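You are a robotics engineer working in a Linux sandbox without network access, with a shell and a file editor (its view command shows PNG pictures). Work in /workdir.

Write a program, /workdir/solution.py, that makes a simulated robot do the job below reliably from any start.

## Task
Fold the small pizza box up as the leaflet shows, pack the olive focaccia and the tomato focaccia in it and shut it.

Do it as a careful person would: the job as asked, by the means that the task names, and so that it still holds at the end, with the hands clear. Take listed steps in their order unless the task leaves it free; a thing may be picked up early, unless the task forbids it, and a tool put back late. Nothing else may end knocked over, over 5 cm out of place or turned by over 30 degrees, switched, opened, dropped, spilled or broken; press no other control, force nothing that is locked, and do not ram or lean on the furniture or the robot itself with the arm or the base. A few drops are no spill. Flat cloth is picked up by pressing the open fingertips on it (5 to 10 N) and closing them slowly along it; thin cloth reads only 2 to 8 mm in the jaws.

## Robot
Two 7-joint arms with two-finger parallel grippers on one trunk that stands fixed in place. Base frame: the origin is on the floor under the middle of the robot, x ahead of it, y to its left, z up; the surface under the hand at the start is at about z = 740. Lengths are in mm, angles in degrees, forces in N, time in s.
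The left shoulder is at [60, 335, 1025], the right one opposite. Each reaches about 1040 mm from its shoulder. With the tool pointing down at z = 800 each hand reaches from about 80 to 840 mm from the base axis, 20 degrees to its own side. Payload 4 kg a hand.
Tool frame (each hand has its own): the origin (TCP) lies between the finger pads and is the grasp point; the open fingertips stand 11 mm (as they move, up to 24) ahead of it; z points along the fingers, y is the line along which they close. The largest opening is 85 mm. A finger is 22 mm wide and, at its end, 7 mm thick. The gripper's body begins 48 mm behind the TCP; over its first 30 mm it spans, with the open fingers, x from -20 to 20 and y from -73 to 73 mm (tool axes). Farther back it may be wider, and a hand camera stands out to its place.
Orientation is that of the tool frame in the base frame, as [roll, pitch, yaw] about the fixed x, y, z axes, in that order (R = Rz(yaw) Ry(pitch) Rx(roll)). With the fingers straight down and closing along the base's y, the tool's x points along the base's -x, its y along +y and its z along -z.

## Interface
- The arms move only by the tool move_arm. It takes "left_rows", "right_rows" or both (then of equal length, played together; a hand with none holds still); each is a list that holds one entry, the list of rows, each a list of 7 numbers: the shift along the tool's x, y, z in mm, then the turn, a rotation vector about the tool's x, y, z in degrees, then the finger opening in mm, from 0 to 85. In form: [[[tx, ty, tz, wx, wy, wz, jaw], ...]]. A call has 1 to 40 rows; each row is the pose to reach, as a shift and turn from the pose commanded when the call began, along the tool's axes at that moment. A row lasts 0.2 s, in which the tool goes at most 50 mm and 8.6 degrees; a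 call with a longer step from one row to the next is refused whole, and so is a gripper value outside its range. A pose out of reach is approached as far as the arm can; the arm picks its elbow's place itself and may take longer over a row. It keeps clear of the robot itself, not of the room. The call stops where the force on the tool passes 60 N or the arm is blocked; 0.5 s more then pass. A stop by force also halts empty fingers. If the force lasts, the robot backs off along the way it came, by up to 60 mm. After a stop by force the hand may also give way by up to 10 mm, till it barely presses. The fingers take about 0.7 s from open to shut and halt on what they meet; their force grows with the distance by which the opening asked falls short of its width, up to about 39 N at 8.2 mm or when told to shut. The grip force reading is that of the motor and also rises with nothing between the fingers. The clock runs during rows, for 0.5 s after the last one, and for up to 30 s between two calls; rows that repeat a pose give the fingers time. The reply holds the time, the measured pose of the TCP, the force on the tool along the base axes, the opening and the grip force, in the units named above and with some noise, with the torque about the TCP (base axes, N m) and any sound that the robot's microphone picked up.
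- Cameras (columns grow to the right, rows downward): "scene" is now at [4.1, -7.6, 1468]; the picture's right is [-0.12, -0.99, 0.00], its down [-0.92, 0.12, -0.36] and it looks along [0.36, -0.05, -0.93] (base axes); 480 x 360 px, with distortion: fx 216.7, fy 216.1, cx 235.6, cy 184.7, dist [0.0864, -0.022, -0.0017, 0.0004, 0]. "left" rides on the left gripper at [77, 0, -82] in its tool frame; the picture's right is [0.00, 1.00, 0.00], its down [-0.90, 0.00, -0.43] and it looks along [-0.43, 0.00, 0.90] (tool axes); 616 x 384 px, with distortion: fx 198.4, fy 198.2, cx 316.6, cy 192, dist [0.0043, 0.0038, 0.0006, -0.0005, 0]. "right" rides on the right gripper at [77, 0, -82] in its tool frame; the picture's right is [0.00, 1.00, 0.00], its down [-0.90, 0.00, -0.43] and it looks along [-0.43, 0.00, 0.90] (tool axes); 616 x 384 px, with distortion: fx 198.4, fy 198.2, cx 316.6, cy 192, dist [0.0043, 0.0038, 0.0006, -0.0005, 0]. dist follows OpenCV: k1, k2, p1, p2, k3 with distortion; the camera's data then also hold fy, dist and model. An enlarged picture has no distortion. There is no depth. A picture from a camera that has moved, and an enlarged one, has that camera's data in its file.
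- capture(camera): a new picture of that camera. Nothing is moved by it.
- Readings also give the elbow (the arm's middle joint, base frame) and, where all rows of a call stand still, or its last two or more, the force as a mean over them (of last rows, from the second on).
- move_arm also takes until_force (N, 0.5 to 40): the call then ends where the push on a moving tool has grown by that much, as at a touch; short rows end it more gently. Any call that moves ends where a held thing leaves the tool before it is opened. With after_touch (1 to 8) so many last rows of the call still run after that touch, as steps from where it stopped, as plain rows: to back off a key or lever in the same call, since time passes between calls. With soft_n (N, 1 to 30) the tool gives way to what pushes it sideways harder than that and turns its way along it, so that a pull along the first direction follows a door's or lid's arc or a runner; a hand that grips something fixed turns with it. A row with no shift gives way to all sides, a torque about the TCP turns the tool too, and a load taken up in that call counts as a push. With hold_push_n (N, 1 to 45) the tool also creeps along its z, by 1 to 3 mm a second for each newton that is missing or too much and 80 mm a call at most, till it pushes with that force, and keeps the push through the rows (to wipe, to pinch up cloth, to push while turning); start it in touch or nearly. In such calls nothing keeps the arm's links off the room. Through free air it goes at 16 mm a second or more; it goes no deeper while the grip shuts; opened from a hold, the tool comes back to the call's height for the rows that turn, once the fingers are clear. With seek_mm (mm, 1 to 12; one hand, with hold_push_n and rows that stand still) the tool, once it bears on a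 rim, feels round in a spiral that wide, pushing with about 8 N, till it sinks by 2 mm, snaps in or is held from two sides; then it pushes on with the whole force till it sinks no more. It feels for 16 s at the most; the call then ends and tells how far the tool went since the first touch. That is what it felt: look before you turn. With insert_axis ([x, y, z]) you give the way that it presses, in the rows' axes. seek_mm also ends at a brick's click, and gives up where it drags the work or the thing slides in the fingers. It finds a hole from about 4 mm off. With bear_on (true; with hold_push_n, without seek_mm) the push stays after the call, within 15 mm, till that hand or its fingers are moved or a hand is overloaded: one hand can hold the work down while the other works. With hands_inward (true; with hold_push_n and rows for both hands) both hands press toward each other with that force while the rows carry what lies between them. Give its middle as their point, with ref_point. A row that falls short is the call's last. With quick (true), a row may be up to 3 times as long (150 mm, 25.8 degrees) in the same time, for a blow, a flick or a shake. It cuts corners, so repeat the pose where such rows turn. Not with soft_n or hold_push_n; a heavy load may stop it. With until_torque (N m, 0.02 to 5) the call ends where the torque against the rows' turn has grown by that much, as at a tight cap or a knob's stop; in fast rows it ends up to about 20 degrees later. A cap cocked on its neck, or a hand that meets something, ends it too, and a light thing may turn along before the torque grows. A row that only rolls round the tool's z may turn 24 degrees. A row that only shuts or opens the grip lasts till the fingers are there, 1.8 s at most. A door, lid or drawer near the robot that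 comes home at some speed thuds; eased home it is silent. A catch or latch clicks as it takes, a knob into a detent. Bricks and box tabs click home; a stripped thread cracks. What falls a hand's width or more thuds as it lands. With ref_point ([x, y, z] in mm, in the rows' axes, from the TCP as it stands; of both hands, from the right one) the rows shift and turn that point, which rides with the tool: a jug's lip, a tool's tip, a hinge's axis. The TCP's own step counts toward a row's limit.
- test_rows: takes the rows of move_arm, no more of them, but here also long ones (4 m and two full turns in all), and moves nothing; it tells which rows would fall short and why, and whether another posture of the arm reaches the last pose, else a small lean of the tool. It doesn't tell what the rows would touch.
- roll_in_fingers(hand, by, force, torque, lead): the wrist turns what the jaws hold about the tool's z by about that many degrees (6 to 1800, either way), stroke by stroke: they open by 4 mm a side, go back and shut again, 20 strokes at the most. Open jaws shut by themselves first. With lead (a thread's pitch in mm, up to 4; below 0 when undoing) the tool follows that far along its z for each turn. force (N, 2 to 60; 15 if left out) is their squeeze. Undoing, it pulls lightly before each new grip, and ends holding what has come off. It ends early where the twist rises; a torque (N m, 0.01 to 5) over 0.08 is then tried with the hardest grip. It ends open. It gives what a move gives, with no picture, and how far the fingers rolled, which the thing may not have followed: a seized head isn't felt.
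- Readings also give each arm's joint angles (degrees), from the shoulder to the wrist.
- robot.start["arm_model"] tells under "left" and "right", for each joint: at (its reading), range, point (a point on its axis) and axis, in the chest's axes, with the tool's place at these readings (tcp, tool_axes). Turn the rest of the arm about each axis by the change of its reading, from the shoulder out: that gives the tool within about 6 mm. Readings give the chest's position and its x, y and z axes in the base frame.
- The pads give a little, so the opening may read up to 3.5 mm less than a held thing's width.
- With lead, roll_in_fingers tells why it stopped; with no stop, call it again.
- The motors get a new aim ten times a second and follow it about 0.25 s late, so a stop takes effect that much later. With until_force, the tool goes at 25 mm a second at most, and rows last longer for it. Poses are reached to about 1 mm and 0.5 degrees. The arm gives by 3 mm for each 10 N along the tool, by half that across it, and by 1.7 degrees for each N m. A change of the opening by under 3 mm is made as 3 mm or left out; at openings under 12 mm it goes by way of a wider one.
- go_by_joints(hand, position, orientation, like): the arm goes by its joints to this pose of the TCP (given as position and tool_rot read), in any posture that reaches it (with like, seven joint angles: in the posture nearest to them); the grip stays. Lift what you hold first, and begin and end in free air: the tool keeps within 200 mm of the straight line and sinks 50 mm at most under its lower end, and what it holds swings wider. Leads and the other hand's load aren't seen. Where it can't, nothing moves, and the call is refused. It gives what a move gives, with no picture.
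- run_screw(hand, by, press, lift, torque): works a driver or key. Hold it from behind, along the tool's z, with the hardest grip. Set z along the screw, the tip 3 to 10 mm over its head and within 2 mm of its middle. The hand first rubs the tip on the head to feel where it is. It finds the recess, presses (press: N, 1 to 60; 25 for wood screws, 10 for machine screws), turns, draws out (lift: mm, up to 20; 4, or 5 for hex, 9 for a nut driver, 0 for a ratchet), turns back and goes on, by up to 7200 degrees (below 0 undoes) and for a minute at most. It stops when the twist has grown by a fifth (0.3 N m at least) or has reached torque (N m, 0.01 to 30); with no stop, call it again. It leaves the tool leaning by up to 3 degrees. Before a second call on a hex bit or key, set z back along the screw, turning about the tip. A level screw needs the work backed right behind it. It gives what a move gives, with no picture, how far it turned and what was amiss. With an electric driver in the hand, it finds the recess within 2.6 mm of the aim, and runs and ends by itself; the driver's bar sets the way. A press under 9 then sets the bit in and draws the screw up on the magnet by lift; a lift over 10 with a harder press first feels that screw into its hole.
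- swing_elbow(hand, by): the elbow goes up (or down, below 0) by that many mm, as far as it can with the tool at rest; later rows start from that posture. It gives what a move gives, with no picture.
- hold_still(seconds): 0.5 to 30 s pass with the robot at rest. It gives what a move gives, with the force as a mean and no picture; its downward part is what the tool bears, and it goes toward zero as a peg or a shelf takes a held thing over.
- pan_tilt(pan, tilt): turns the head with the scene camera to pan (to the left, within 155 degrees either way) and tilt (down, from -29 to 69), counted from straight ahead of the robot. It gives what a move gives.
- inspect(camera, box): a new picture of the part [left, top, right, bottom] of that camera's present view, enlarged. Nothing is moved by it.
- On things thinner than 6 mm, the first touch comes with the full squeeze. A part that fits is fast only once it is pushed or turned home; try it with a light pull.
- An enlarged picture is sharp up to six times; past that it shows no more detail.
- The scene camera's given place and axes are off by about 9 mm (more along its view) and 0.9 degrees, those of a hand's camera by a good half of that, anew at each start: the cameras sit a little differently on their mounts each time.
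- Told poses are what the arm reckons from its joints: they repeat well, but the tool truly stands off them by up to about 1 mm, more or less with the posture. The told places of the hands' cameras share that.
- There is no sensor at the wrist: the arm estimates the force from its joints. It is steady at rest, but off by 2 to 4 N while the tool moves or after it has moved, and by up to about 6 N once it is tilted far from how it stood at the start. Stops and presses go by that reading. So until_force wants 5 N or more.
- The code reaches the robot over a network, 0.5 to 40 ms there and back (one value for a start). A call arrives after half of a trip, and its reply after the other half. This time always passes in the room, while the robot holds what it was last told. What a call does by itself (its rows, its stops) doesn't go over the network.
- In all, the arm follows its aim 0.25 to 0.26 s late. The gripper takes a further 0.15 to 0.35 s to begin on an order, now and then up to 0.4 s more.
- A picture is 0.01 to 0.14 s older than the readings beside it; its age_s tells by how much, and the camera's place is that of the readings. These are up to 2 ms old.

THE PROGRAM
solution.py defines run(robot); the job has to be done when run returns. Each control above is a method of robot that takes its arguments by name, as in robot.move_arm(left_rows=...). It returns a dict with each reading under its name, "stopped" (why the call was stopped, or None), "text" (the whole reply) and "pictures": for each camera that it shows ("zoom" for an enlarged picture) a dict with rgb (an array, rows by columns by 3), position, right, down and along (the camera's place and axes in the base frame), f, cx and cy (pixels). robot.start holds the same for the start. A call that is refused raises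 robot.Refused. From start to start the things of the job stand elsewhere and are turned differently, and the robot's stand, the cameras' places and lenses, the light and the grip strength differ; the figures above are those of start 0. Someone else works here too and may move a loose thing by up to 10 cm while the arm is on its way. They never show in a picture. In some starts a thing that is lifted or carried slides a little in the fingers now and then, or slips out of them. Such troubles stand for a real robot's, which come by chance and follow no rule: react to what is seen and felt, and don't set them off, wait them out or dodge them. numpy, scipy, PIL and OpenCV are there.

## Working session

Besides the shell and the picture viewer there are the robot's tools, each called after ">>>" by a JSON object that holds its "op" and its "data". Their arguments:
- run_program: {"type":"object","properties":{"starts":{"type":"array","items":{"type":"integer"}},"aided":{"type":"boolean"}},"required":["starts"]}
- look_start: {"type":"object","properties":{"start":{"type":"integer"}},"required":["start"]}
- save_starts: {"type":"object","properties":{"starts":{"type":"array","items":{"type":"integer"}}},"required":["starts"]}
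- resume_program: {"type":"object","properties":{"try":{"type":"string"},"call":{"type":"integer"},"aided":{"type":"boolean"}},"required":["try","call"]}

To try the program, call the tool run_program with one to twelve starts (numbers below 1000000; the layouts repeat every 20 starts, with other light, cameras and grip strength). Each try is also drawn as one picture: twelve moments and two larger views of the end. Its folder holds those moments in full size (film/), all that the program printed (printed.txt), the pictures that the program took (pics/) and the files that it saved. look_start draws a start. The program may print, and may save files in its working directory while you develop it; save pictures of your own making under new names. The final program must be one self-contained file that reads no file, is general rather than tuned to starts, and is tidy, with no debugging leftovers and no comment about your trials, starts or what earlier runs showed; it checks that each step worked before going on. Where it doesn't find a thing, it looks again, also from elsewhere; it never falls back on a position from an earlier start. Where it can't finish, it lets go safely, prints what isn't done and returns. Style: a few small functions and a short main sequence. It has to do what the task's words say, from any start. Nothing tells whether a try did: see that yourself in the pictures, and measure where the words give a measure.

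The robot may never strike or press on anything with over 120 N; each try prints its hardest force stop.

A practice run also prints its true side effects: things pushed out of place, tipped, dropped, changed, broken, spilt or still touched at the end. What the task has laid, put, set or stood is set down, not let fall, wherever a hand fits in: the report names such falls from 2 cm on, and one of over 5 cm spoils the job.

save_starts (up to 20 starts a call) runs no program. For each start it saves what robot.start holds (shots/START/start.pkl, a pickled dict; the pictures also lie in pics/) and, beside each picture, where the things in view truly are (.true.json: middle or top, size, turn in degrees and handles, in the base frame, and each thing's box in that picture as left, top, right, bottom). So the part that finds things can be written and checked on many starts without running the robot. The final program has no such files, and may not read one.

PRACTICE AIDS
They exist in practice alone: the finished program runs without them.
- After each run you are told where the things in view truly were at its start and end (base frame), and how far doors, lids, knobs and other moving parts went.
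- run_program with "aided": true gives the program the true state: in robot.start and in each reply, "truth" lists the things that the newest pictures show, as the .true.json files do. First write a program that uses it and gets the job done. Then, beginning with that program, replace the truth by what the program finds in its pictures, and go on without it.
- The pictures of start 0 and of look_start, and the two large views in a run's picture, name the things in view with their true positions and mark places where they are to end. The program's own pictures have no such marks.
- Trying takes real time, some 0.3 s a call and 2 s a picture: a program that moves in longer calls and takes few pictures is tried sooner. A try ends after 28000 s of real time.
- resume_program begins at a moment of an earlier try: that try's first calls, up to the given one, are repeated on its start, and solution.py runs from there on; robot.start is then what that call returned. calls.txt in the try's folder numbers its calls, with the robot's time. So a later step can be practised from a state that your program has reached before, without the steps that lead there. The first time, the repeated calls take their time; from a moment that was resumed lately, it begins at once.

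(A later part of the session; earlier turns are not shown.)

```bash
cd /workdir; ls -R runs; cat runs/002_start15/calls.txt; cat runs/002_start15/printed.txt | cut -c1-600
```

```text
runs:
002_start15

runs/002_start15:
calls.txt
film
film.png
pics
printed.txt
solution.py

runs/002_start15/film:
00_0s.png
01_0s.png
02_1s.png
03_1s.png
04_1s.png
05_1s.png
06_3s.png
07_3s.png
08_3s.png
09_3s.png
10_3s.png
11_3s.png

runs/002_start15/pics:
000_left.json
000_left.png
000_right.json
000_right.png
000_scene.json
000_scene.png
002_scene.json
002_scene.png
003_zoom.json
003_zoom.png
004_zoom.json
004_zoom.png
005_zoom.json
005_zoom.png
006_zoom.json
006_zoom.png
007_zoom.json
007_zoom.png
008_zoom.json
008_zoom.png
009_zoom.json
009_zoom.png
011_scene.json
011_scene.png
012_zoom.json
012_zoom.png
1 1.4 s pan_tilt
2 1.5 s capture
3 1.5 s inspect
4 1.5 s inspect
5 1.6 s inspect
6 1.6 s inspect
7 1.6 s inspect
8 1.7 s inspect
9 1.7 s inspect
10 3.0 s pan_tilt
11 3.1 s capture
12 3.1 s inspect
time_s: 1.4
left_position: [531.5, 114.1, 1009.5]
left_tool_rot: [180.0, 0.0, -179.9]
left_contact_force: [0.0, 0.1, 0.1]
left_wrist_torque: [-0.01, 0.01, 0.0]
left_opening: 85.1
left_grasp_force: 0.0
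left_joint angles: [8.3, 33.3, -29.2, 71.7, 15.8, 78.8, 143.4]
left_elbow: [287.1, 303.0, 1378.0]
right_position: [492.4, -391.0, 1050.3]
right_tool_rot: [-179.8, 0.1, -179.9]
right_contact_force: [0.1, 0.2, -0.1]
right_wrist_torque: [-0.05, 0.01, 0.0]
right_opening: 85.1
right_grasp_force: 0.2
right_joint angles: [36.0, 28.2, 70.2, 85.8, -26.5, 84.3, -145.4]
right_elbow: [230.9, -218.0, 1393.0]
chest position: [0.0, -0.0, 1024.8]
chest axes: [[1.0, 0.0, 0.0], [0.0, 1.0, 0.0], [0.0, 0.0, 1.0]]
head pan, tilt: [34.9, 39.9]
[{"name": "small pizza box", "centre": [499.0, 70.0, 741.0], "size": [178.0, 163.0, 3.0], "yaw": -122.0, "tilt": 0, "foot_top_z": [740.0, 743.0]}, {"name": "olive focaccia", "centre": [399.0, -223.0, 758.0], "size": [46.0, 110.0, 19.0], "yaw": -20.0, "tilt": 0, "foot_top_z": [749.0, 768.0]}, {"name": "small pizza box inside", "top": [500.0, 69.0, 743.0], "size": [151.0, 126.0], "yaw": -122.0}, {"name": "tomato focaccia", "centre": [478.0, -249.0, 758.0], "size": [46.0, 110.0, 19.0], "yaw": -16.0, "tilt": 0, "foot_top_z": [749.0, 768.0]}, {"name": "small pizza box left side", "centre": [560.0, 
232.51930328466207 171.0288863697479
{'position': array([  21.8,   54.4, 1508.1]), 'right': array([ 0.5726, -0.8198,  0.    ]), 'down': array([-0.5259, -0.3673, -0.7672]), 'along': array([ 0.6289,  0.4393, -0.6415]), 'f': 1655.9, 'cx': -66.2, 'cy': 131.8, 'age_s': 0.053, 'rgb': (358, 480, 3)}
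[{"name": "small pizza box", "centre": [499.0, 70.0, 741.0], "size": [178.0, 163.0, 3.0], "yaw": -122.0, "tilt": 0, "foot_top_z": [740.0, 743.0]}, {"name": "olive focaccia", "centre": [399.0, -223.0, 758.0], "size": [46.0, 110.0, 19.0], "yaw": -20.0, "tilt": 0, "foot_top_z": [749.0, 768.0]}, {"name": "small pizza box inside", "top": [500.0, 69.0, 743.0], "size": [151.0, 126.0], "yaw": -122.0}, {"name": "tomato focaccia", "centre": [478.0, -249.0, 758.0], "size": [46.0, 110.0, 19.0], "yaw": -16.0, "tilt": 0, "foot_top_z": [749.0, 768.0]}, {"name": "small pizza box left side", "centre": [560.0, 
```

View /workdir/runs/002_start15/film.png

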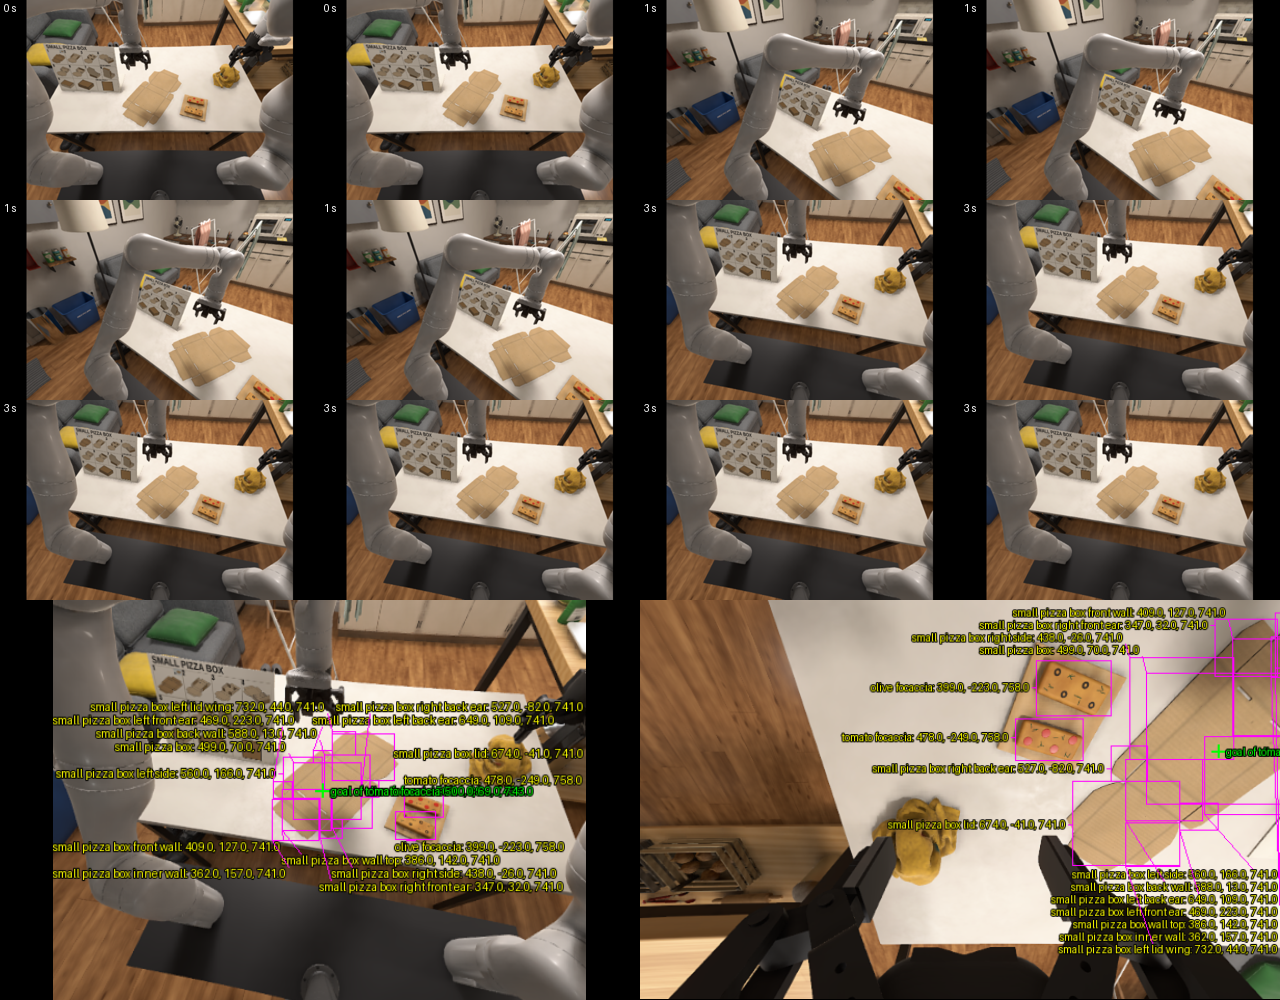

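```bash
cd /workdir; cat > solution.py <<'EOF'
import numpy as np, json
def run(robot):
    r = robot.pan_tilt(pan=10, tilt=60)
    r = robot.capture(camera='scene')
    r = robot.inspect(camera='scene', box=[80,40,210,150])
    for u in (110,145,180):
        for v in (72,97,122):
            r = robot.inspect(camera='scene', box=[u-24,v-18,u+24,v+18])
EOF
```

```text
(no output)
```

>>> {"op": "run_program", "data": {"starts": [15]}}

```text
start 15: the program ran to its end; ended at 2 s after 12 calls; force stops 0; side effects: none; picture: runs/003_start15/film.png
truly, at the start (base frame, mm): small pizza box middle [499.0, 70.0, 741.0], turned -122.0 degrees; olive focaccia middle [399.0, -223.0, 758.0], turned -20.0 degrees; small pizza box inside top [500.0, 69.0, 743.0], turned -122.0 degrees; tomato focaccia middle [478.0, -249.0, 758.0], turned -16.0 degrees; small pizza box left side middle [560.0, 166.0, 741.0], turned to 0.0 degrees (shut 90.0, open 0.0); small pizza box back wall middle [588.0, 13.0, 741.0], turned to -0.0 degrees (shut 90.0, open 0.0); small pizza box left back ear middle [649.0, 109.0, 741.0], turned to 0.0 degrees (shut 90.0, open 0.0); small pizza box front wall middle [409.0, 127.0, 741.0], turned to -0.0 degrees (shut 90.0, open 0.0); small pizza box left front ear middle [469.0, 223.0, 741.0], turned to -0.0 degrees (shut 90.0, open 0.0); small pizza box wall top middle [386.0, 142.0, 741.0], turned to -0.0 degrees (shut 90.0, open 0.0); small pizza box right side middle [438.0, -26.0, 741.0], turned to 0.0 degrees (shut 90.0, open 0.0); small pizza box inner wall middle [362.0, 157.0, 741.0], turned to 0.0 degrees (shut 90.0, open 0.0); small pizza box right back ear middle [527.0, -82.0, 741.0], turned to 0.0 degrees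 (shut 90.0, open 0.0); small pizza box right front ear middle [347.0, 32.0, 741.0], turned to -0.0 degrees (shut 90.0, open 0.0); small pizza box lid middle [674.0, -41.0, 741.0], turned to 0.0 degrees (shut 90.0, open 0.0); small pizza box left lid wing middle [732.0, 44.0, 741.0], turned to 0.0 degrees (shut 90.0, open 0.0)
truly, at the end (base frame, mm): small pizza box middle [499.0, 70.0, 741.0], turned -122.0 degrees; olive focaccia middle [399.0, -223.0, 758.0], turned -20.0 degrees; small pizza box inside top [500.0, 69.0, 743.0], turned -122.0 degrees; tomato focaccia middle [478.0, -249.0, 758.0], turned -16.0 degrees; small pizza box left side middle [560.0, 166.0, 741.0], turned to 0.0 degrees (shut 90.0, open 0.0); small pizza box back wall middle [588.0, 13.0, 741.0], turned to -0.0 degrees (shut 90.0, open 0.0); small pizza box left back ear middle [649.0, 109.0, 741.0], turned to 0.0 degrees (shut 90.0, open 0.0); small pizza box front wall middle [409.0, 127.0, 741.0], turned to -0.0 degrees (shut 90.0, open 0.0); small pizza box left front ear middle [469.0, 223.0, 741.0], turned to -0.0 degrees (shut 90.0, open 0.0); small pizza box wall top middle [386.0, 142.0, 741.0], turned to -0.0 degrees (shut 90.0, open 0.0); small pizza box right side middle [438.0, -26.0, 741.0], turned to 0.0 degrees (shut 90.0, open 0.0); small pizza box inner wall middle [362.0, 157.0, 741.0], turned to 0.0 degrees (shut 90.0, open 0.0); small pizza box right back ear middle [527.0, -82.0, 741.0], turned to 0.0 degrees (shut 90.0, open 0.0); small pizza box right front ear middle [347.0, 32.0, 741.0], turned to -0.0 degrees (shut 90.0, open 0.0); small pizza box lid middle [674.0, -41.0, 741.0], turned to 0.0 degrees (shut 90.0, open 0.0); small pizza box left lid wing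 middle [732.0, 44.0, 741.0], turned to 0.0 degrees (shut 90.0, open 0.0)
truly, parts that move: small pizza box left side turns from 90 (shut) to 0 (open) degrees: 0 at the start, 0 to 0 on the way, 0 at the end; small pizza box back wall turns from 90 (shut) to 0 (open) degrees: -0 at the start, -0 to -0 on the way, -0 at the end; small pizza box left back ear turns from 90 (shut) to 0 (open) degrees: 0 at the start, 0 to 0 on the way, 0 at the end; small pizza box front wall turns from 90 (shut) to 0 (open) degrees: -0 at the start, -0 to -0 on the way, -0 at the end; small pizza box left front ear turns from 90 (shut) to 0 (open) degrees: -0 at the start, -0 to -0 on the way, -0 at the end; small pizza box wall top turns from 90 (shut) to 0 (open) degrees: -0 at the start, -0 to -0 on the way, -0 at the end; small pizza box right side turns from 90 (shut) to 0 (open) degrees: 0 at the start, 0 to 0 on the way, 0 at the end; small pizza box inner wall turns from 90 (shut) to 0 (open) degrees: 0 at the start, 0 to 0 on the way, 0 at the end
```

View /workdir/runs/002_start15/pics/012_zoom.png

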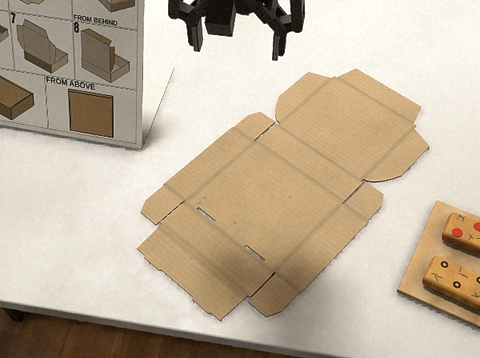

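```bash
cd /workdir; ls runs/003_start15/pics; python3 -c "
from PIL import Image
W=Image.new('RGB',(480*3,360*3))
k=4
for i in range(3):
  for j in range(3):
    W.paste(Image.open(f'runs/003_start15/pics/{k:03d}_zoom.png'),(i*480,j*360)); k+=1
W.save('/tmp/all.png')
im=Image.open('runs/003_start15/pics/003_zoom.png'); im.resize((im.width*2,im.height*2),Image.LANCZOS).save('/tmp/a.png')
"
```

```text
000_left.json
000_left.png
000_right.json
000_right.png
000_scene.json
000_scene.png
002_scene.json
002_scene.png
003_zoom.json
003_zoom.png
004_zoom.json
004_zoom.png
005_zoom.json
005_zoom.png
006_zoom.json
006_zoom.png
007_zoom.json
007_zoom.png
008_zoom.json
008_zoom.png
009_zoom.json
009_zoom.png
010_zoom.json
010_zoom.png
011_zoom.json
011_zoom.png
012_zoom.json
012_zoom.png
```

View /tmp/all.png

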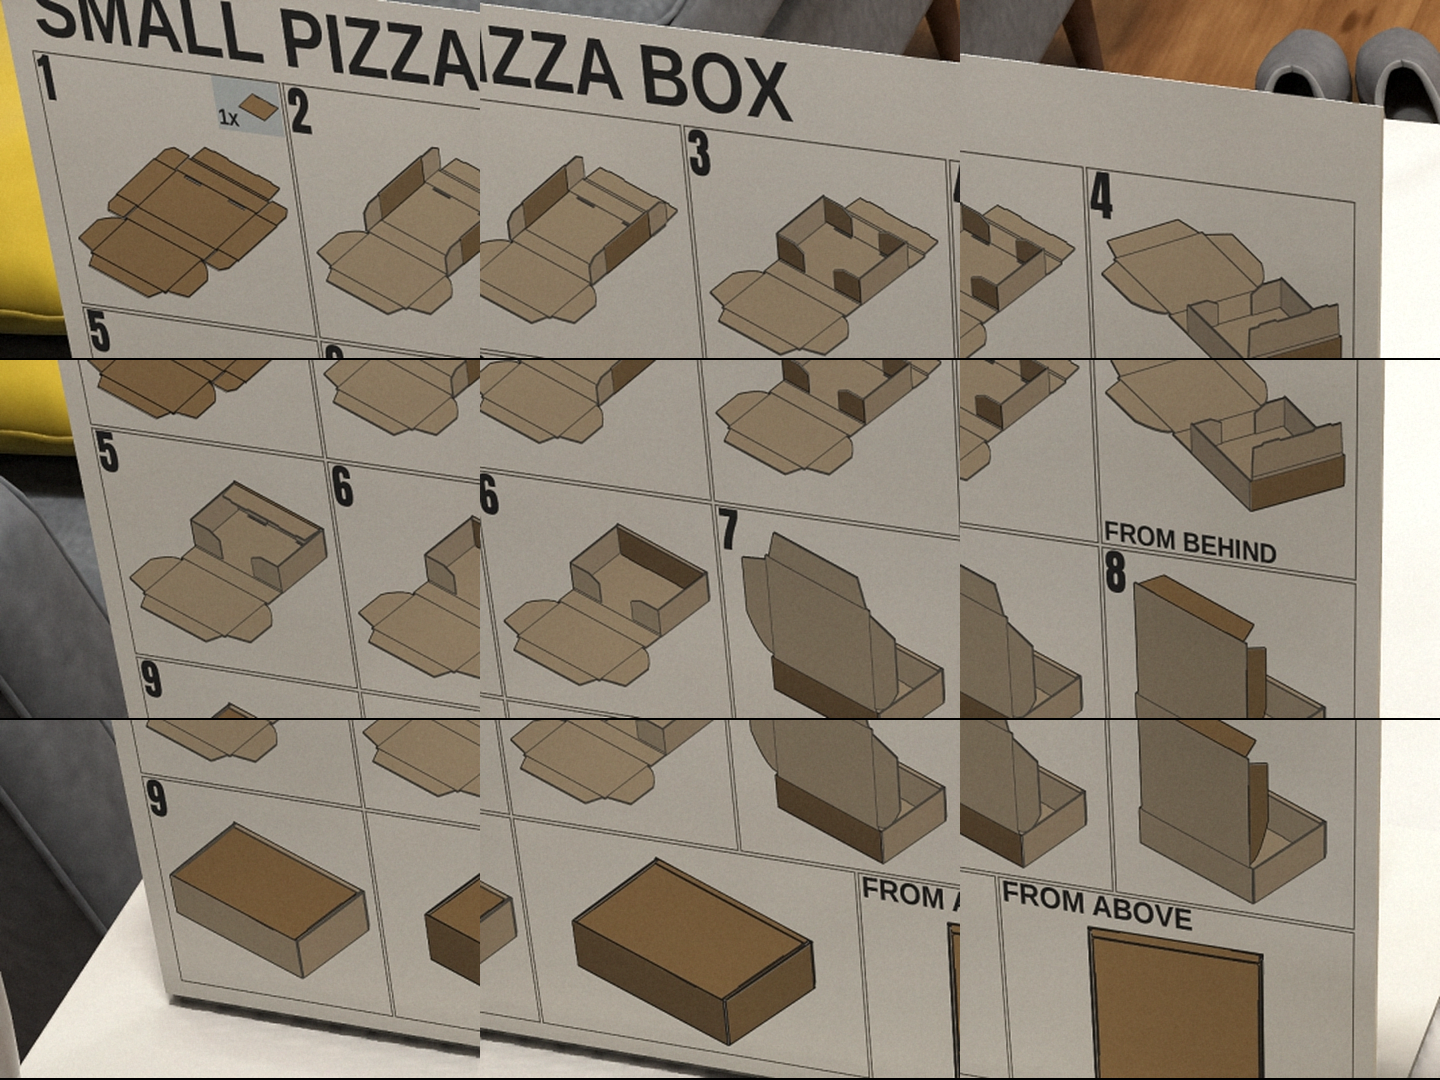

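View /tmp/a.png

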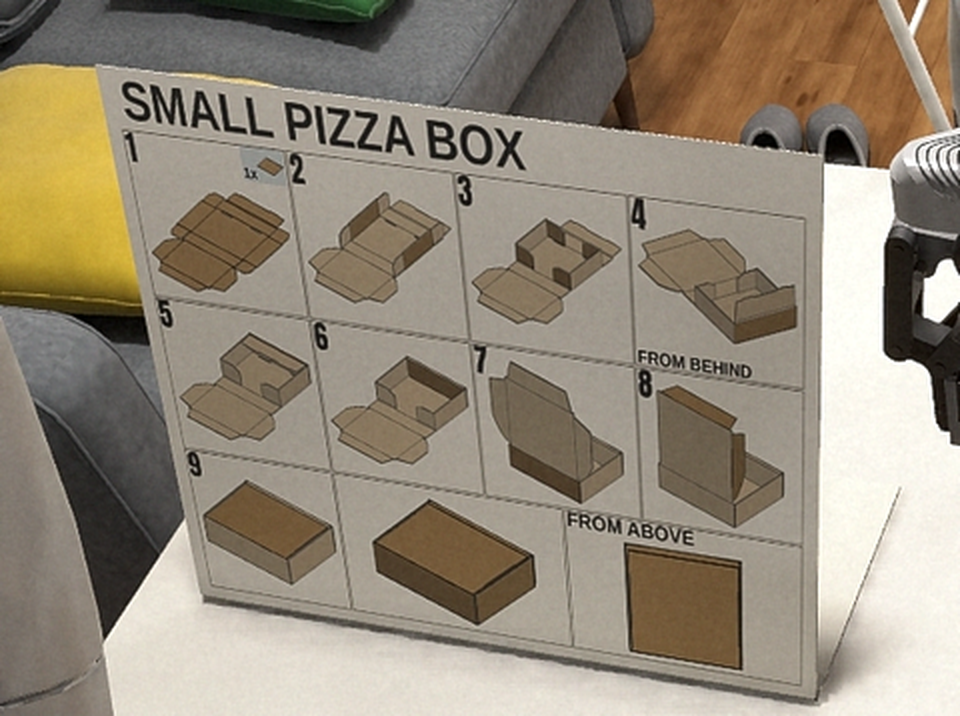

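```bash
mkdir -p /workdir/dev; cd /workdir
cat > dev/lib.py <<'EOF'
import json
import numpy as np
import cv2
from PIL import Image
from scipy.spatial.transform import Rotation as Rot, Slerp

def pose(p, R):
    T = np.eye(4); T[:3, :3] = R; T[:3, 3] = p
    return T
def unit(v):
    v = np.asarray(v, float); return v / np.linalg.norm(v)
def aim(z, x):
    """tool rotation with fingers along z and camera side toward x"""
    z = unit(z); x = np.asarray(x, float); x = unit(x - z * (x @ z))
    return np.column_stack([x, np.cross(z, x), z])
def rotv(axis, deg):
    return Rot.from_rotvec(unit(axis) * np.radians(deg)).as_matrix()

class Bot:
    def __init__(s, robot):
        s.r = robot; s.last = robot.start; s.truth = {}
        s.cmd = {h: s.meas(h) for h in ('left', 'right')}
        s.jaw = {h: min(85., s.last[h + '_opening']) for h in ('left', 'right')}
        s.note(robot.start); s.n = 0
    def note(s, r):
        s.last = r
        for t in r.get('truth') or []:
            s.truth[t['name'].replace('small pizza box ', '')] = t
        return r
    def meas(s, h):
        return pose(s.last[h + '_position'], Rot.from_euler('xyz', s.last[h + '_tool_rot'], degrees=True).as_matrix())
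    def force(s, h): return np.array(s.last[h + '_contact_force'])
    def go(s, left=None, right=None, step=40., turn=8., **kw):
        """left/right: list of (T, jaw) waypoints (same count)"""
        ways = {h: w for h, w in (('left', left), ('right', right)) if w is not None}
        n = max(len(w) for w in ways.values())
        path = {h: [] for h in ways}; cur = {h: (s.cmd[h], s.jaw[h]) for h in ways}
        for i in range(n):
            nxt = {h: w[min(i, len(w) - 1)] for h, w in ways.items()}
            nxt = {h: (cur[h][0] if T is None else T, cur[h][1] if j is None else j) for h, (T, j) in nxt.items()}
            k = 1
            for h in ways:
                A, B = cur[h][0], nxt[h][0]
                k = max(k, np.ceil(np.linalg.norm(B[:3, 3] - A[:3, 3]) / step - 1e-6), np.ceil(np.degrees(Rot.from_matrix(A[:3, :3].T @ B[:3, :3]).magnitude()) / turn - 1e-6))
            for h in ways:
                (A, ja), (B, jb) = cur[h], nxt[h]
                w = Rot.from_matrix(A[:3, :3].T @ B[:3, :3]).as_rotvec()
                for t in np.arange(1, k + 1) / k:
                    path[h].append((pose(A[:3, 3] + t * (B[:3, 3] - A[:3, 3]), A[:3, :3] @ Rot.from_rotvec(w * t).as_matrix()), jb))
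            cur = nxt
        m = len(next(iter(path.values())))
        i = 0
        while i < m:
            j = min(m, i + 40)
            for h in ways:
                for q in range(i, j):
                    if Rot.from_matrix(s.cmd[h][:3, :3].T @ path[h][q][0][:3, :3]).magnitude() > 2.9:
                        j = min(j, q); break
            args = {h + '_rows': [[s.row(h, T, jw) for T, jw in path[h][i:j]]] for h in ways}
            r = s.note(s.r.move_arm(**args, **kw))
            for h in ways: s.cmd[h], s.jaw[h] = path[h][j - 1]
            if r['stopped'] or 'hold_push_n' in kw or 'soft_n' in kw:
                for h in ways: s.cmd[h] = s.meas(h)
            if r['stopped']:
                print('   stopped:', r['stopped']); break
            i = j
        return s.last
    def row(s, h, T, jaw):
        D = np.linalg.inv(s.cmd[h]) @ T
        return [float(x) for x in (*D[:3, 3], *np.degrees(Rot.from_matrix(D[:3, :3]).as_rotvec()), jaw)]
    def one(s, h, way, **kw): return s.go(**{h: way}, **kw)
    def box(s):
        t = s.truth['small pizza box']
        a, b = s.truth.get('left side'), s.truth.get('right side')
        return pose([*t['centre'][:2], 740.], rotv([0, 0, 1], t['yaw']))
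    def angles(s):
        return ' '.join(f"{''.join(w[0] for w in n.split()).upper()}={t['now']:.0f}" for n, t in s.truth.items() if 'now' in t)
    def say(s, tag):
        b = s.truth.get('small pizza box', {})
        print(f"[{tag}] t={s.last['time_s']} box={b.get('centre')},{b.get('yaw')},{b.get('tilt')} {s.angles()}")
        for h in ('left', 'right'):
            e = s.meas(h)[:3, 3] - s.cmd[h][:3, 3]
            print(f"     {h[0]} p={s.last[h+'_position']} err={e.round(1).tolist()} F={s.last[h+'_contact_force']} o={s.last[h+'_opening']} g={s.last[h+'_grasp_force']}")
        extra = [l for l in s.last['text'].split('\n') if not l.startswith(('time_s', 'left_', 'right_', 'chest', 'head pan'))]
        if extra: print('     TEXT', extra)
    def zoom(s, P, half=130, cam='scene', name=None):
        if not hasattr(s, 'scene'): s.scene = s.note(s.r.capture(camera='scene'))['pictures']['scene']
        p = s.scene if cam == 'scene' else s.note(s.r.capture(camera=cam))['pictures'][cam]
        d = np.array(P, float) - p['position']; z = d @ p['along']
        u, v = p['cx'] + p['f'] * (d @ p['right']) / z, p['cy'] + p['f'] * (d @ p['down']) / z
        w = p['f'] * half / z
        H, W = p['rgb'].shape[:2]
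        r = s.note(s.r.inspect(camera=cam, box=[int(max(0, u - w * 1.33)), int(max(0, v - w)), int(min(W, u + w * 1.33)), int(min(H, v + w))]))
        return r['pictures']['zoom']
EOF
cat > dev/mk.sh <<'EOF'
#!/bin/bash
cd /workdir; cat dev/lib.py "$@" > solution.py; python3 -m py_compile solution.py
EOF
chmod +x dev/mk.sh
cat > dev/e1.py <<'EOF'

def run(robot):
    b = Bot(robot)
    B = b.box(); c = B[:3, 3]
    # camera straight down over the blank
    R = aim([-0.431, 0, -0.9024], [-1, 0, 0])
    def cam_at(P): return pose(np.array(P) - R @ [77, 0, -82], R)
    b.go(right=[(pose([400, -350, 1050], aim([0, 0, -1], [-1, 0, 0])), 85)])
    print(b.last.keys(), b.last['pictures'].keys())
    for dy in (0, 230):
        P = B @ [0, dy, 330, 1]
        b.go(left=[(cam_at(P[:3] + [60, 0, 0]), 85)])
        b.say('over')
        r = b.note(robot.capture(camera='left'))
        for bx in ([216, 70, 326, 160], [306, 70, 416, 160], [216, 150, 326, 240], [306, 150, 416, 240]):
            b.note(robot.inspect(camera='left', box=bx))
    for n, t in b.truth.items():
        if 'pivot' in t:
            Bi = np.linalg.inv(B)
            print(n, 'piv', (Bi @ [*t['pivot'], 1])[:3].round(1), 'cen', (Bi @ [*t['centre'], 1])[:3].round(1), 'axis', (B[:3, :3].T @ t['axis']).round(1), t['shut_open'], [(Bi @ [*h, 1])[:3].round(1) for h in t.get('handles', [])])
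    # look at the fingers of the right hand with the left camera
    b.go(left=[(pose([450, 150, 950], aim([0, -1, -0.6], [0, 0, 1]) ), 85)], right=[(pose([450, -130, 950], aim([0, 0, -1], [0, -1, 0])), 85)])
    b.say('fing')
    b.zoom([450, -130, 990], 100, 'left')
    b.go(right=[(None, 0)] * 5)
    b.zoom([450, -130, 990], 100, 'left')
    b.zoom([450, -130, 950], 40, 'left')
    b.go(right=[(pose([450, -130, 950], aim([0, 0, -1], [-1, 0, 0])), 0)])
    b.zoom([450, -130, 1020], 140, 'left')
EOF
dev/mk.sh dev/e1.py
```

```text
(no output)
```

>>> {"op": "run_program", "data": {"starts": [8], "aided": true}}

```text
start 8: the program ran to its end; ended at 14 s after 25 calls; force stops 0; side effects: none; picture: runs/004_start8/film.png
truly, at the start (base frame, mm): small pizza box middle [515.0, 166.0, 741.0], turned -92.0 degrees; olive focaccia middle [566.0, -148.0, 758.0], turned 90.0 degrees; small pizza box inside top [517.0, 166.0, 743.0], turned -92.0 degrees; tomato focaccia middle [562.0, -64.0, 758.0], turned 94.0 degrees; focaccia board middle [564.0, -106.0, 744.0], turned 92.0 degrees; small pizza box left side middle [519.0, 280.0, 741.0], turned to 0.0 degrees (shut 90.0, open 0.0); small pizza box left front ear middle [412.0, 283.0, 741.0], turned to -0.0 degrees (shut 90.0, open 0.0); small pizza box front wall middle [409.0, 170.0, 741.0], turned to -0.0 degrees (shut 90.0, open 0.0); small pizza box wall top middle [381.0, 171.0, 741.0], turned to -0.0 degrees (shut 90.0, open 0.0); small pizza box left back ear middle [625.0, 276.0, 741.0], turned to 0.0 degrees (shut 90.0, open 0.0); small pizza box back wall middle [622.0, 162.0, 741.0], turned to -0.0 degrees (shut 90.0, open 0.0); small pizza box inner wall middle [354.0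, 172.0, 741.0], turned to 0.0 degrees (shut 90.0, open 0.0); small pizza box right side middle [511.0, 52.0, 741.0], turned to 0.0 degrees (shut 90.0, open 0.0); small pizza box right front ear middle [404.0, 56.0, 741.0], turned to -0.0 degrees (shut 90.0, open 0.0); small pizza box right back ear middle [617.0, 49.0, 741.0], turned to 0.0 degrees (shut 90.0, open 0.0); small yellow t-shirt middle [698.0, -411.0, 772.0], its own corners (two of the hem, then the upper outer ends) [[619.0, -415.0, 741.0], [691.0, -407.0, 741.0], [747.0, -509.0, 741.0], [643.0, -334.0, 741.0]], the middle of its top edge [782.0, -434.0, 745.0], 21% lying open
truly, at the end (base frame, mm): small pizza box middle [515.0, 166.0, 741.0], turned -92.0 degrees; olive focaccia middle [566.0, -148.0, 758.0], turned 90.0 degrees; small pizza box inside top [517.0, 166.0, 743.0], turned -92.0 degrees; tomato focaccia middle [562.0, -64.0, 758.0], turned 94.0 degrees; small pizza box inner wall middle [354.0, 172.0, 741.0], turned to 0.0 degrees (shut 90.0, open 0.0); focaccia board middle [564.0, -106.0, 744.0], turned 92.0 degrees; small pizza box wall top middle [381.0, 171.0, 741.0], turned to -0.0 degrees (shut 90.0, open 0.0); small pizza box front wall middle [409.0, 170.0, 741.0], turned to -0.0 degrees (shut 90.0, open 0.0); small pizza box right front ear middle [404.0, 56.0, 741.0], turned to -0.0 degrees (shut 90.0, open 0.0); small pizza box left front ear middle [412.0, 283.0, 741.0], turned to -0.0 degrees (shut 90.0, open 0.0); small pizza box right side middle [511.0, 52.0, 741.0], turned to 0.0 degrees (shut 90.0, open 0.0); small pizza box right back ear middle [617.0, 49.0, 741.0], turned to 0.0 degrees (shut 90.0, open 0.0); small pizza box left side middle [519.0, 280.0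, 741.0], turned to 0.0 degrees (shut 90.0, open 0.0); small pizza box right lid wing middle [722.0, 56.0, 741.0], turned to 0.0 degrees (shut 90.0, open 0.0); small pizza box back wall middle [622.0, 162.0, 741.0], turned to -0.0 degrees (shut 90.0, open 0.0); small yellow t-shirt middle [698.0, -411.0, 772.0], its own corners (two of the hem, then the upper outer ends) [[619.0, -415.0, 741.0], [691.0, -407.0, 741.0], [747.0, -509.0, 741.0], [643.0, -334.0, 741.0]], the middle of its top edge [782.0, -434.0, 745.0], 21% lying open
truly, parts that move: small pizza box left side turns from 90 (shut) to 0 (open) degrees: 0 at the start, 0 to 0 on the way, 0 at the end; small pizza box left front ear turns from 90 (shut) to 0 (open) degrees: -0 at the start, -0 to -0 on the way, -0 at the end; small pizza box front wall turns from 90 (shut) to 0 (open) degrees: -0 at the start, -0 to -0 on the way, -0 at the end; small pizza box wall top turns from 90 (shut) to 0 (open) degrees: -0 at the start, -0 to -0 on the way, -0 at the end; small pizza box left back ear turns from 90 (shut) to 0 (open) degrees: 0 at the start, 0 to 0 on the way, 0 at the end; small pizza box back wall turns from 90 (shut) to 0 (open) degrees: -0 at the start, -0 to -0 on the way, -0 at the end; small pizza box inner wall turns from 90 (shut) to 0 (open) degrees: 0 at the start, 0 to 0 on the way, 0 at the end; small pizza box right side turns from 90 (shut) to 0 (open) degrees: 0 at the start, 0 to 0 on the way, 0 at the end
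 its end (1 is at the shoulder); short by 36.0 mm and 0.0 degrees)', "left joints allow a turn about the tool's z of: [10.0, -340.0]"]
left side piv [-89.1  -0.1   1. ] cen [-114.1    0.     1. ] axis [-0.  1.  0.] [90.0, 0.0] []
left front ear piv [-114.3  -78.     1. ] cen [-113.3 -107.     1. ] axis [-1. -0.  0.] [90.0, 0.0] [array([-103.5, -129.7,    1. ])]
front wall piv [ -0.2 -81.1   1. ] cen [  -0.3 -106.1    1. ] axis [-1. -0.  0.] [90.0, 0.0] []
wall top piv [  -0.5 -130.1    1. ] cen [  -0.3 -134.1    1. ] axis [-1. -0.  0.] [90.0, 0.0] []
left back ear piv [-114.8   78.     1. ] cen [-113.8  106.1    1. ] axis [1. 0. 0.] [90.0, 0.0] [array([-103.5,  126.5,    1. ])]
back wall piv [ 0.1 82.1  1. ] cen [  0.3 107.1   1. ] axis [1. 0. 0.] [90.0, 0.0] []
inner wall piv [  -0.2 -137.1    1. ] cen [  -0.4 -161.1    1. ] axis [-1. -0.  0.] [90.0, 0.0] [array([   0.2, -177.1,    1. ])]
right side piv [89.1  0.1  1. ] cen [114.1  -0.    1. ] axis [ 0. -1.  0.] [90.0, 0.0] []
right front ear piv [113.8 -78.1   1. ] cen [ 113.8 -107.1    1. ] axis [-1. -0.  0.] [90.0, 0.0] [array([ 109.6, -130.3,    1. ])]
right back ear piv [114.3  79.    1. ] cen [113.4 106.    1. ] axis [1. 0. 0.] [90.0, 0.0] [array([108.6, 126.9,   1. ])]
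left lid wing piv [-85.3 207.1   1. ] cen [-103.4  210.5    1. ] axis [-0.  1.  0.] [90.0, 0.0] [array([-117.8,  222. ,    1. ])]
lid piv [ -0.6 131.1   1. ] cen [-2.000e-01  2.071e+02  1.000e+00] axis [1. 0. 0.] [90.0, 0.0] []
right lid wing piv [ 83.8 208.1   1. ] cen [102.7 210.7   1. ] axis [ 0. -1.  0.] [90.0, 0.0] [array([117.3, 222.2,   1. ])]
lid flap piv [1.000e-01 2.842e+02 1.000e+00] cen [ -0.6 304.2   1. ] axis [1. 0. 0.] [90.0, 0.0] [array([-1.000e-01,  3.172e+02,  1.000e+00])]
[fing] t=8.1 box=[515.0, 166.0, 741.0],-92.0,0 LS=0 LFE=-0 FW=-0 WT=-0 LBE=0 BW=-0 IW=0 RS=0 RFE=-0 RBE=0 LLW=0 L=0 RLW=0 LF=0
     l p=[245.8, 162.0, 940.7] err=[-204.2, 12.0, -9.3] F=[0.1, 1.5, -1.3] o=85.2 g=0.0
     r p=[448.6, -133.0, 950.8] err=[-1.4, -3.0, 0.8] F=[-0.2, -0.2, -0.1] o=85.2 g=0.1
     TEXT ['left hand out of reach, approached as far as the arm can: row 12 (row 12: joint 4 at its end (1 is at the shoulder); short by 31.0 mm and 8.0 degrees)', 'right hand out of reach, approached as far as the arm can: row 12 (row 12: joint 6, 7 at its end (1 is at the shoulder); short by 4.0 mm and 2.0 degrees)', "left joints allow a turn about the tool's z of: [180.0, -340.0]", "right joints allow a turn about the tool's z of: [360.0, 0.0]"]
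```

```bash
cd /workdir; head -14 runs/004_start8/printed.txt | cut -c1-700; ls runs/004_start8/pics | tr '\n' ' '; cat > dev/mont.py <<'EOF'
import sys,glob
from PIL import Image, ImageDraw
# usage: mont.py run pattern cols [scale] [first] [last]
run=sorted(glob.glob(f'/workdir/runs/{int(sys.argv[1]):03d}_*'))[0] if sys.argv[1].isdigit() else sorted(glob.glob('/workdir/runs/*'))[int(sys.argv[1][1:] or 1)*-1]
fs=sorted(glob.glob(f'{run}/pics/*{sys.argv[2]}*.png')) if sys.argv[2]!='film' else sorted(glob.glob(f'{run}/film/*.png'))
cols=int(sys.argv[3]); sc=float(sys.argv[4]) if len(sys.argv)>4 else 1
a=int(sys.argv[5]) if len(sys.argv)>5 else 0; e=int(sys.argv[6]) if len(sys.argv)>6 else None
fs=fs[a:e]
ims=[Image.open(f) for f in fs]
ims=[i.resize((int(i.width*sc),int(i.height*sc)),Image.LANCZOS) for i in ims]
w=max(i.width for i in ims); h=max(i.height for i in ims)
W=Image.new('RGB',(w*cols,h*((len(ims)+cols-1)//cols)))
for k,(i,f) in enumerate(zip(ims,fs)):
    W.paste(i,((k%cols)*w,(k//cols)*h)); d=ImageDraw.Draw(W); d.rectangle([(k%cols)*w,(k//cols)*h,(k%cols)*w+70,(k//cols)*h+12],fill='black'); d.text(((k%cols)*w+2,(k//cols)*h),f.split('/')[-1][:-4],fill='yellow')
W.save('/tmp/m.png'); print(run,len(ims),W.size)
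EOF
python3 dev/mont.py 4 zoom 4 0.75
```

```text
dict_keys(['stopped', 'text', 'time_s', 'left_position', 'left_tool_rot', 'left_contact_force', 'left_wrist_torque', 'left_opening', 'left_grasp_force', 'left_joint angles', 'left_elbow', 'right_position', 'right_tool_rot', 'right_contact_force', 'right_wrist_torque', 'right_opening', 'right_grasp_force', 'right_joint angles', 'right_elbow', "right joints allow a turn about the tool's z of", 'chest position', 'chest axes', 'head pan, tilt', 'truth', 'pictures']) dict_keys([])
[over] t=3.5 box=[515.0, 166.0, 741.0],-92.0,0 LS=0 LFE=-0 FW=-0 WT=-0 LBE=0 BW=-0 IW=0 RS=0 RFE=-0 RBE=0 LLW=0 L=0 RLW=0 LF=0
     l p=[600.6, 170.0, 966.0] err=[-8.5, 4.0, 3.2] F=[-0.6, 0.3, 0.0] o=85.2 g=0.1
     r p=[400.1, -349.9, 1049.7] err=[0.1, 0.1, -0.3] F=[-0.9, -0.2, 0.8] o=85.2 g=0.0
     TEXT ['left hand out of reach, approached as far as the arm can: row 4 (row 4: joint 6 at its end (1 is at the shoulder); short by 10.0 mm and 2.0 degrees)', "left joints allow a turn about the tool's z of: [10.0, -340.0]"]
[over] t=4.6 box=[515.0, 166.0, 741.0],-92.0,0 LS=0 LFE=-0 FW=-0 WT=-0 LBE=0 BW=-0 IW=0 RS=0 RFE=-0 RBE=0 LLW=0 L=0 RLW=0 LF=0
     l p=[602.3, 170.7, 966.1] err=[-236.7, 12.7, 3.3] F=[-0.1, -1.2, 1.5] o=85.2 g=0.0
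     r p=[400.1, -350.0, 1049.7] err=[0.1, 0.0, -0.3] F=[-0.9, -0.1, 0.5] o=85.2 g=0.0
     TEXT ['left hand out of reach, approached as far as the arm can: row 1 (row 1: joint 6 at its end (1 is at the shoulder); short by 36.0 mm and 0.0 degrees)', "left joints allow a turn about the tool's z of: [10.0, -340.0]"]
left side piv [-89.1  -0.1   1. ] cen [-114.1    0.     1. ] axis [-0.  1.  0.] [90.0, 0.0] []
left front ear piv [-114.3  -78.     1. ] cen [-113.3 -107.     1. ] axis [-1. -0.  0.] [90.0, 0.0] [array([-103.5, -129.7,    1. ])]
front wall piv [ -0.2 -81.1   1. ] cen [  -0.3 -106.1    1. ] axis [-1. -0.  0.] [90.0, 0.0] []
wall top piv [  -0.5 -130.1    1. ] cen [  -0.3 -134.1    1. ] axis [-1. -0.  0.] [90.0, 0.0] []
left back ear piv [-114.8   78.     1. ] cen [-113.8  106.1    1. ] axis [1. 0. 0.] [90.0, 0.0] [array([-103.5,  126.5,    1. ])]
000_left.json 000_left.png 000_right.json 000_right.png 000_scene.json 000_scene.png 003_left.json 003_left.png 004_zoom.json 004_zoom.png 005_zoom.json 005_zoom.png 006_zoom.json 006_zoom.png 007_zoom.json 007_zoom.png 009_left.json 009_left.png 010_zoom.json 010_zoom.png 011_zoom.json 011_zoom.png 012_zoom.json 012_zoom.png 013_zoom.json 013_zoom.png 016_scene.json 016_scene.png 017_left.json 017_left.png 018_zoom.json 018_zoom.png 020_left.json 020_left.png 021_zoom.json 021_zoom.png 022_left.json 022_left.png 023_zoom.json 023_zoom.png 026_left.json 026_left.png 027_zoom.json 027_zoom.png /workdir/runs/004_start8 12 (1848, 864)
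```

View /tmp/m.png

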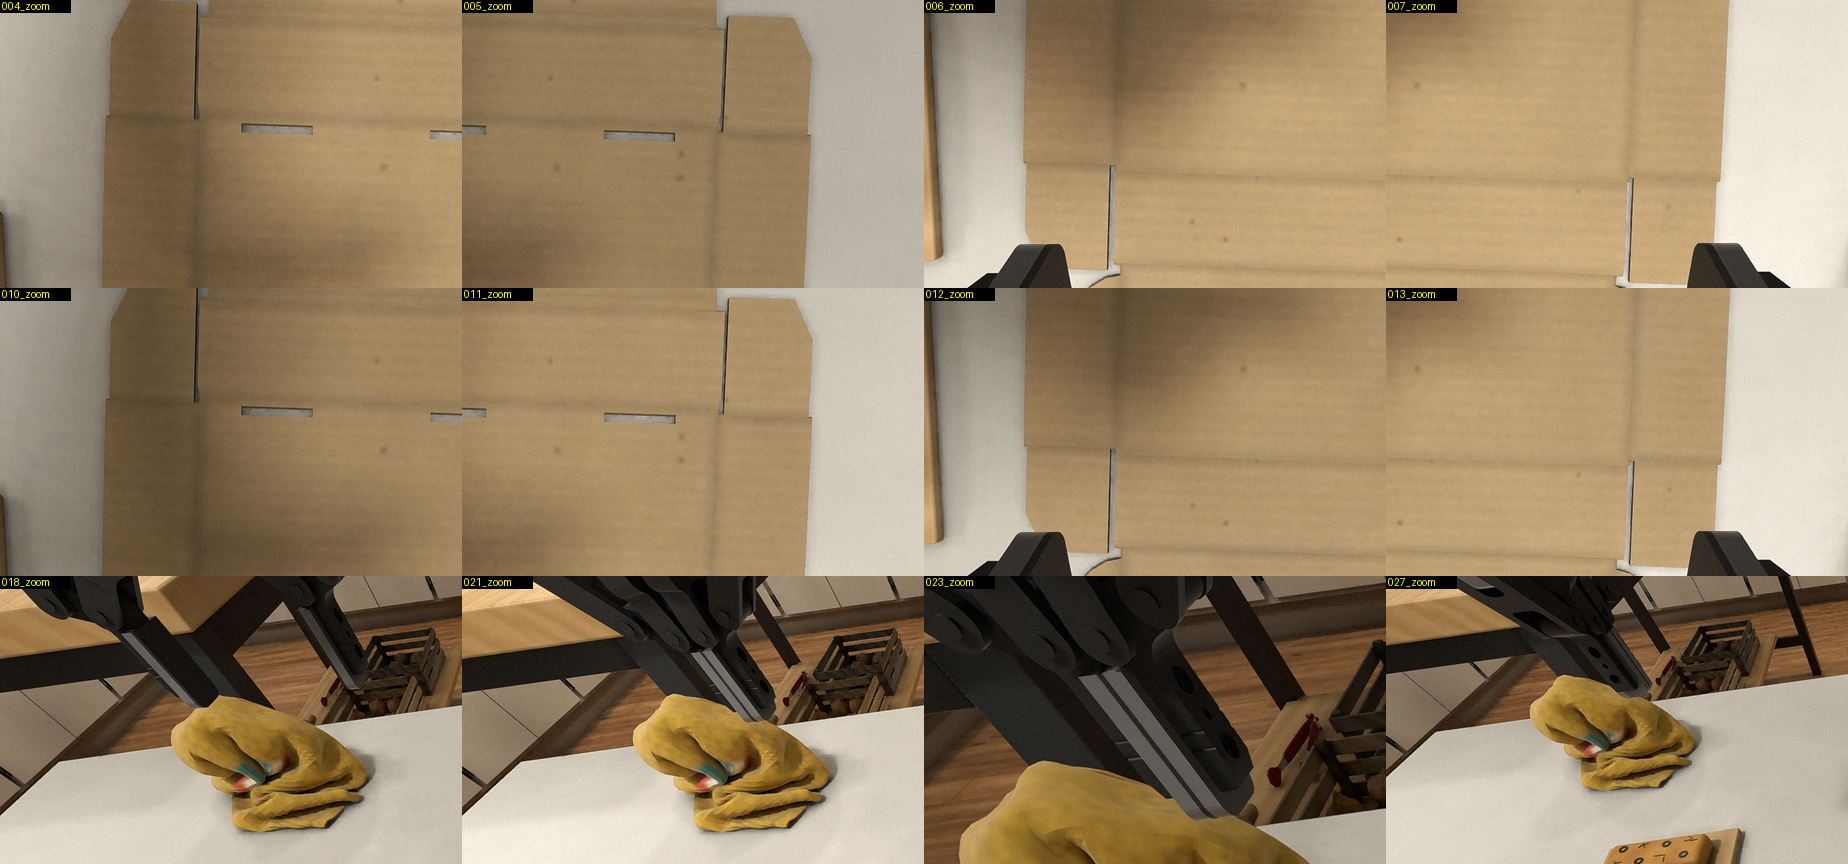

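```bash
cd /workdir; cat > dev/vis.py <<'EOF'
import json, numpy as np, cv2
from PIL import Image
def load(f):
    p=json.load(open(f[:-4]+'.json')); p={k:(np.array(v) if isinstance(v,list) else v) for k,v in p.items()}
    p['rgb']=np.array(Image.open(f).convert('RGB')); return p
def project(p,P):
    d=np.asarray(P,float)-p['position']; z=d@p['along']; x=d@p['right']/z; y=d@p['down']/z
    if p.get('dist') is not None:
        k1,k2,p1,p2,k3=p['dist']; r=x*x+y*y; g=1+k1*r+k2*r*r+k3*r**3
        x,y=x*g+2*p1*x*y+p2*(r+2*x*x), y*g+p1*(r+2*y*y)+2*p2*x*y
    return np.stack([p['cx']+p['f']*x,p['cy']+p.get('fy',p['f'])*y],-1)
def rect(p,c,yaw,xr,yr,s,z=743):
    X,Y=np.meshgrid(np.arange(xr[0],xr[1],1/s),np.arange(yr[1],yr[0],-1/s)); a=np.radians(yaw)
    P=np.stack([c[0]+X*np.cos(a)-Y*np.sin(a),c[1]+X*np.sin(a)+Y*np.cos(a),np.full_like(X,z)],-1)
    uv=project(p,P).astype(np.float32)
    return cv2.remap(p['rgb'],uv[...,0],uv[...,1],cv2.INTER_CUBIC)
EOF
cat > dev/e2.py <<'EOF'

def run(robot):
    b = Bot(robot)
    B = b.box()
    b.go(right=[(pose([400, -350, 1050], aim([0, 0, -1], [-1, 0, 0])), 85)], left=[(pose([350, 500, 1100], aim([0, 0, -1], [-1, 0, 0])), 85)])
    for y in (-130, -20, 90, 200, 290):
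        for x in (-70, 70):
            b.zoom((B @ [x, y, 3, 1])[:3], 85)
EOF
dev/mk.sh dev/e2.py
```

```text
(no output)
```

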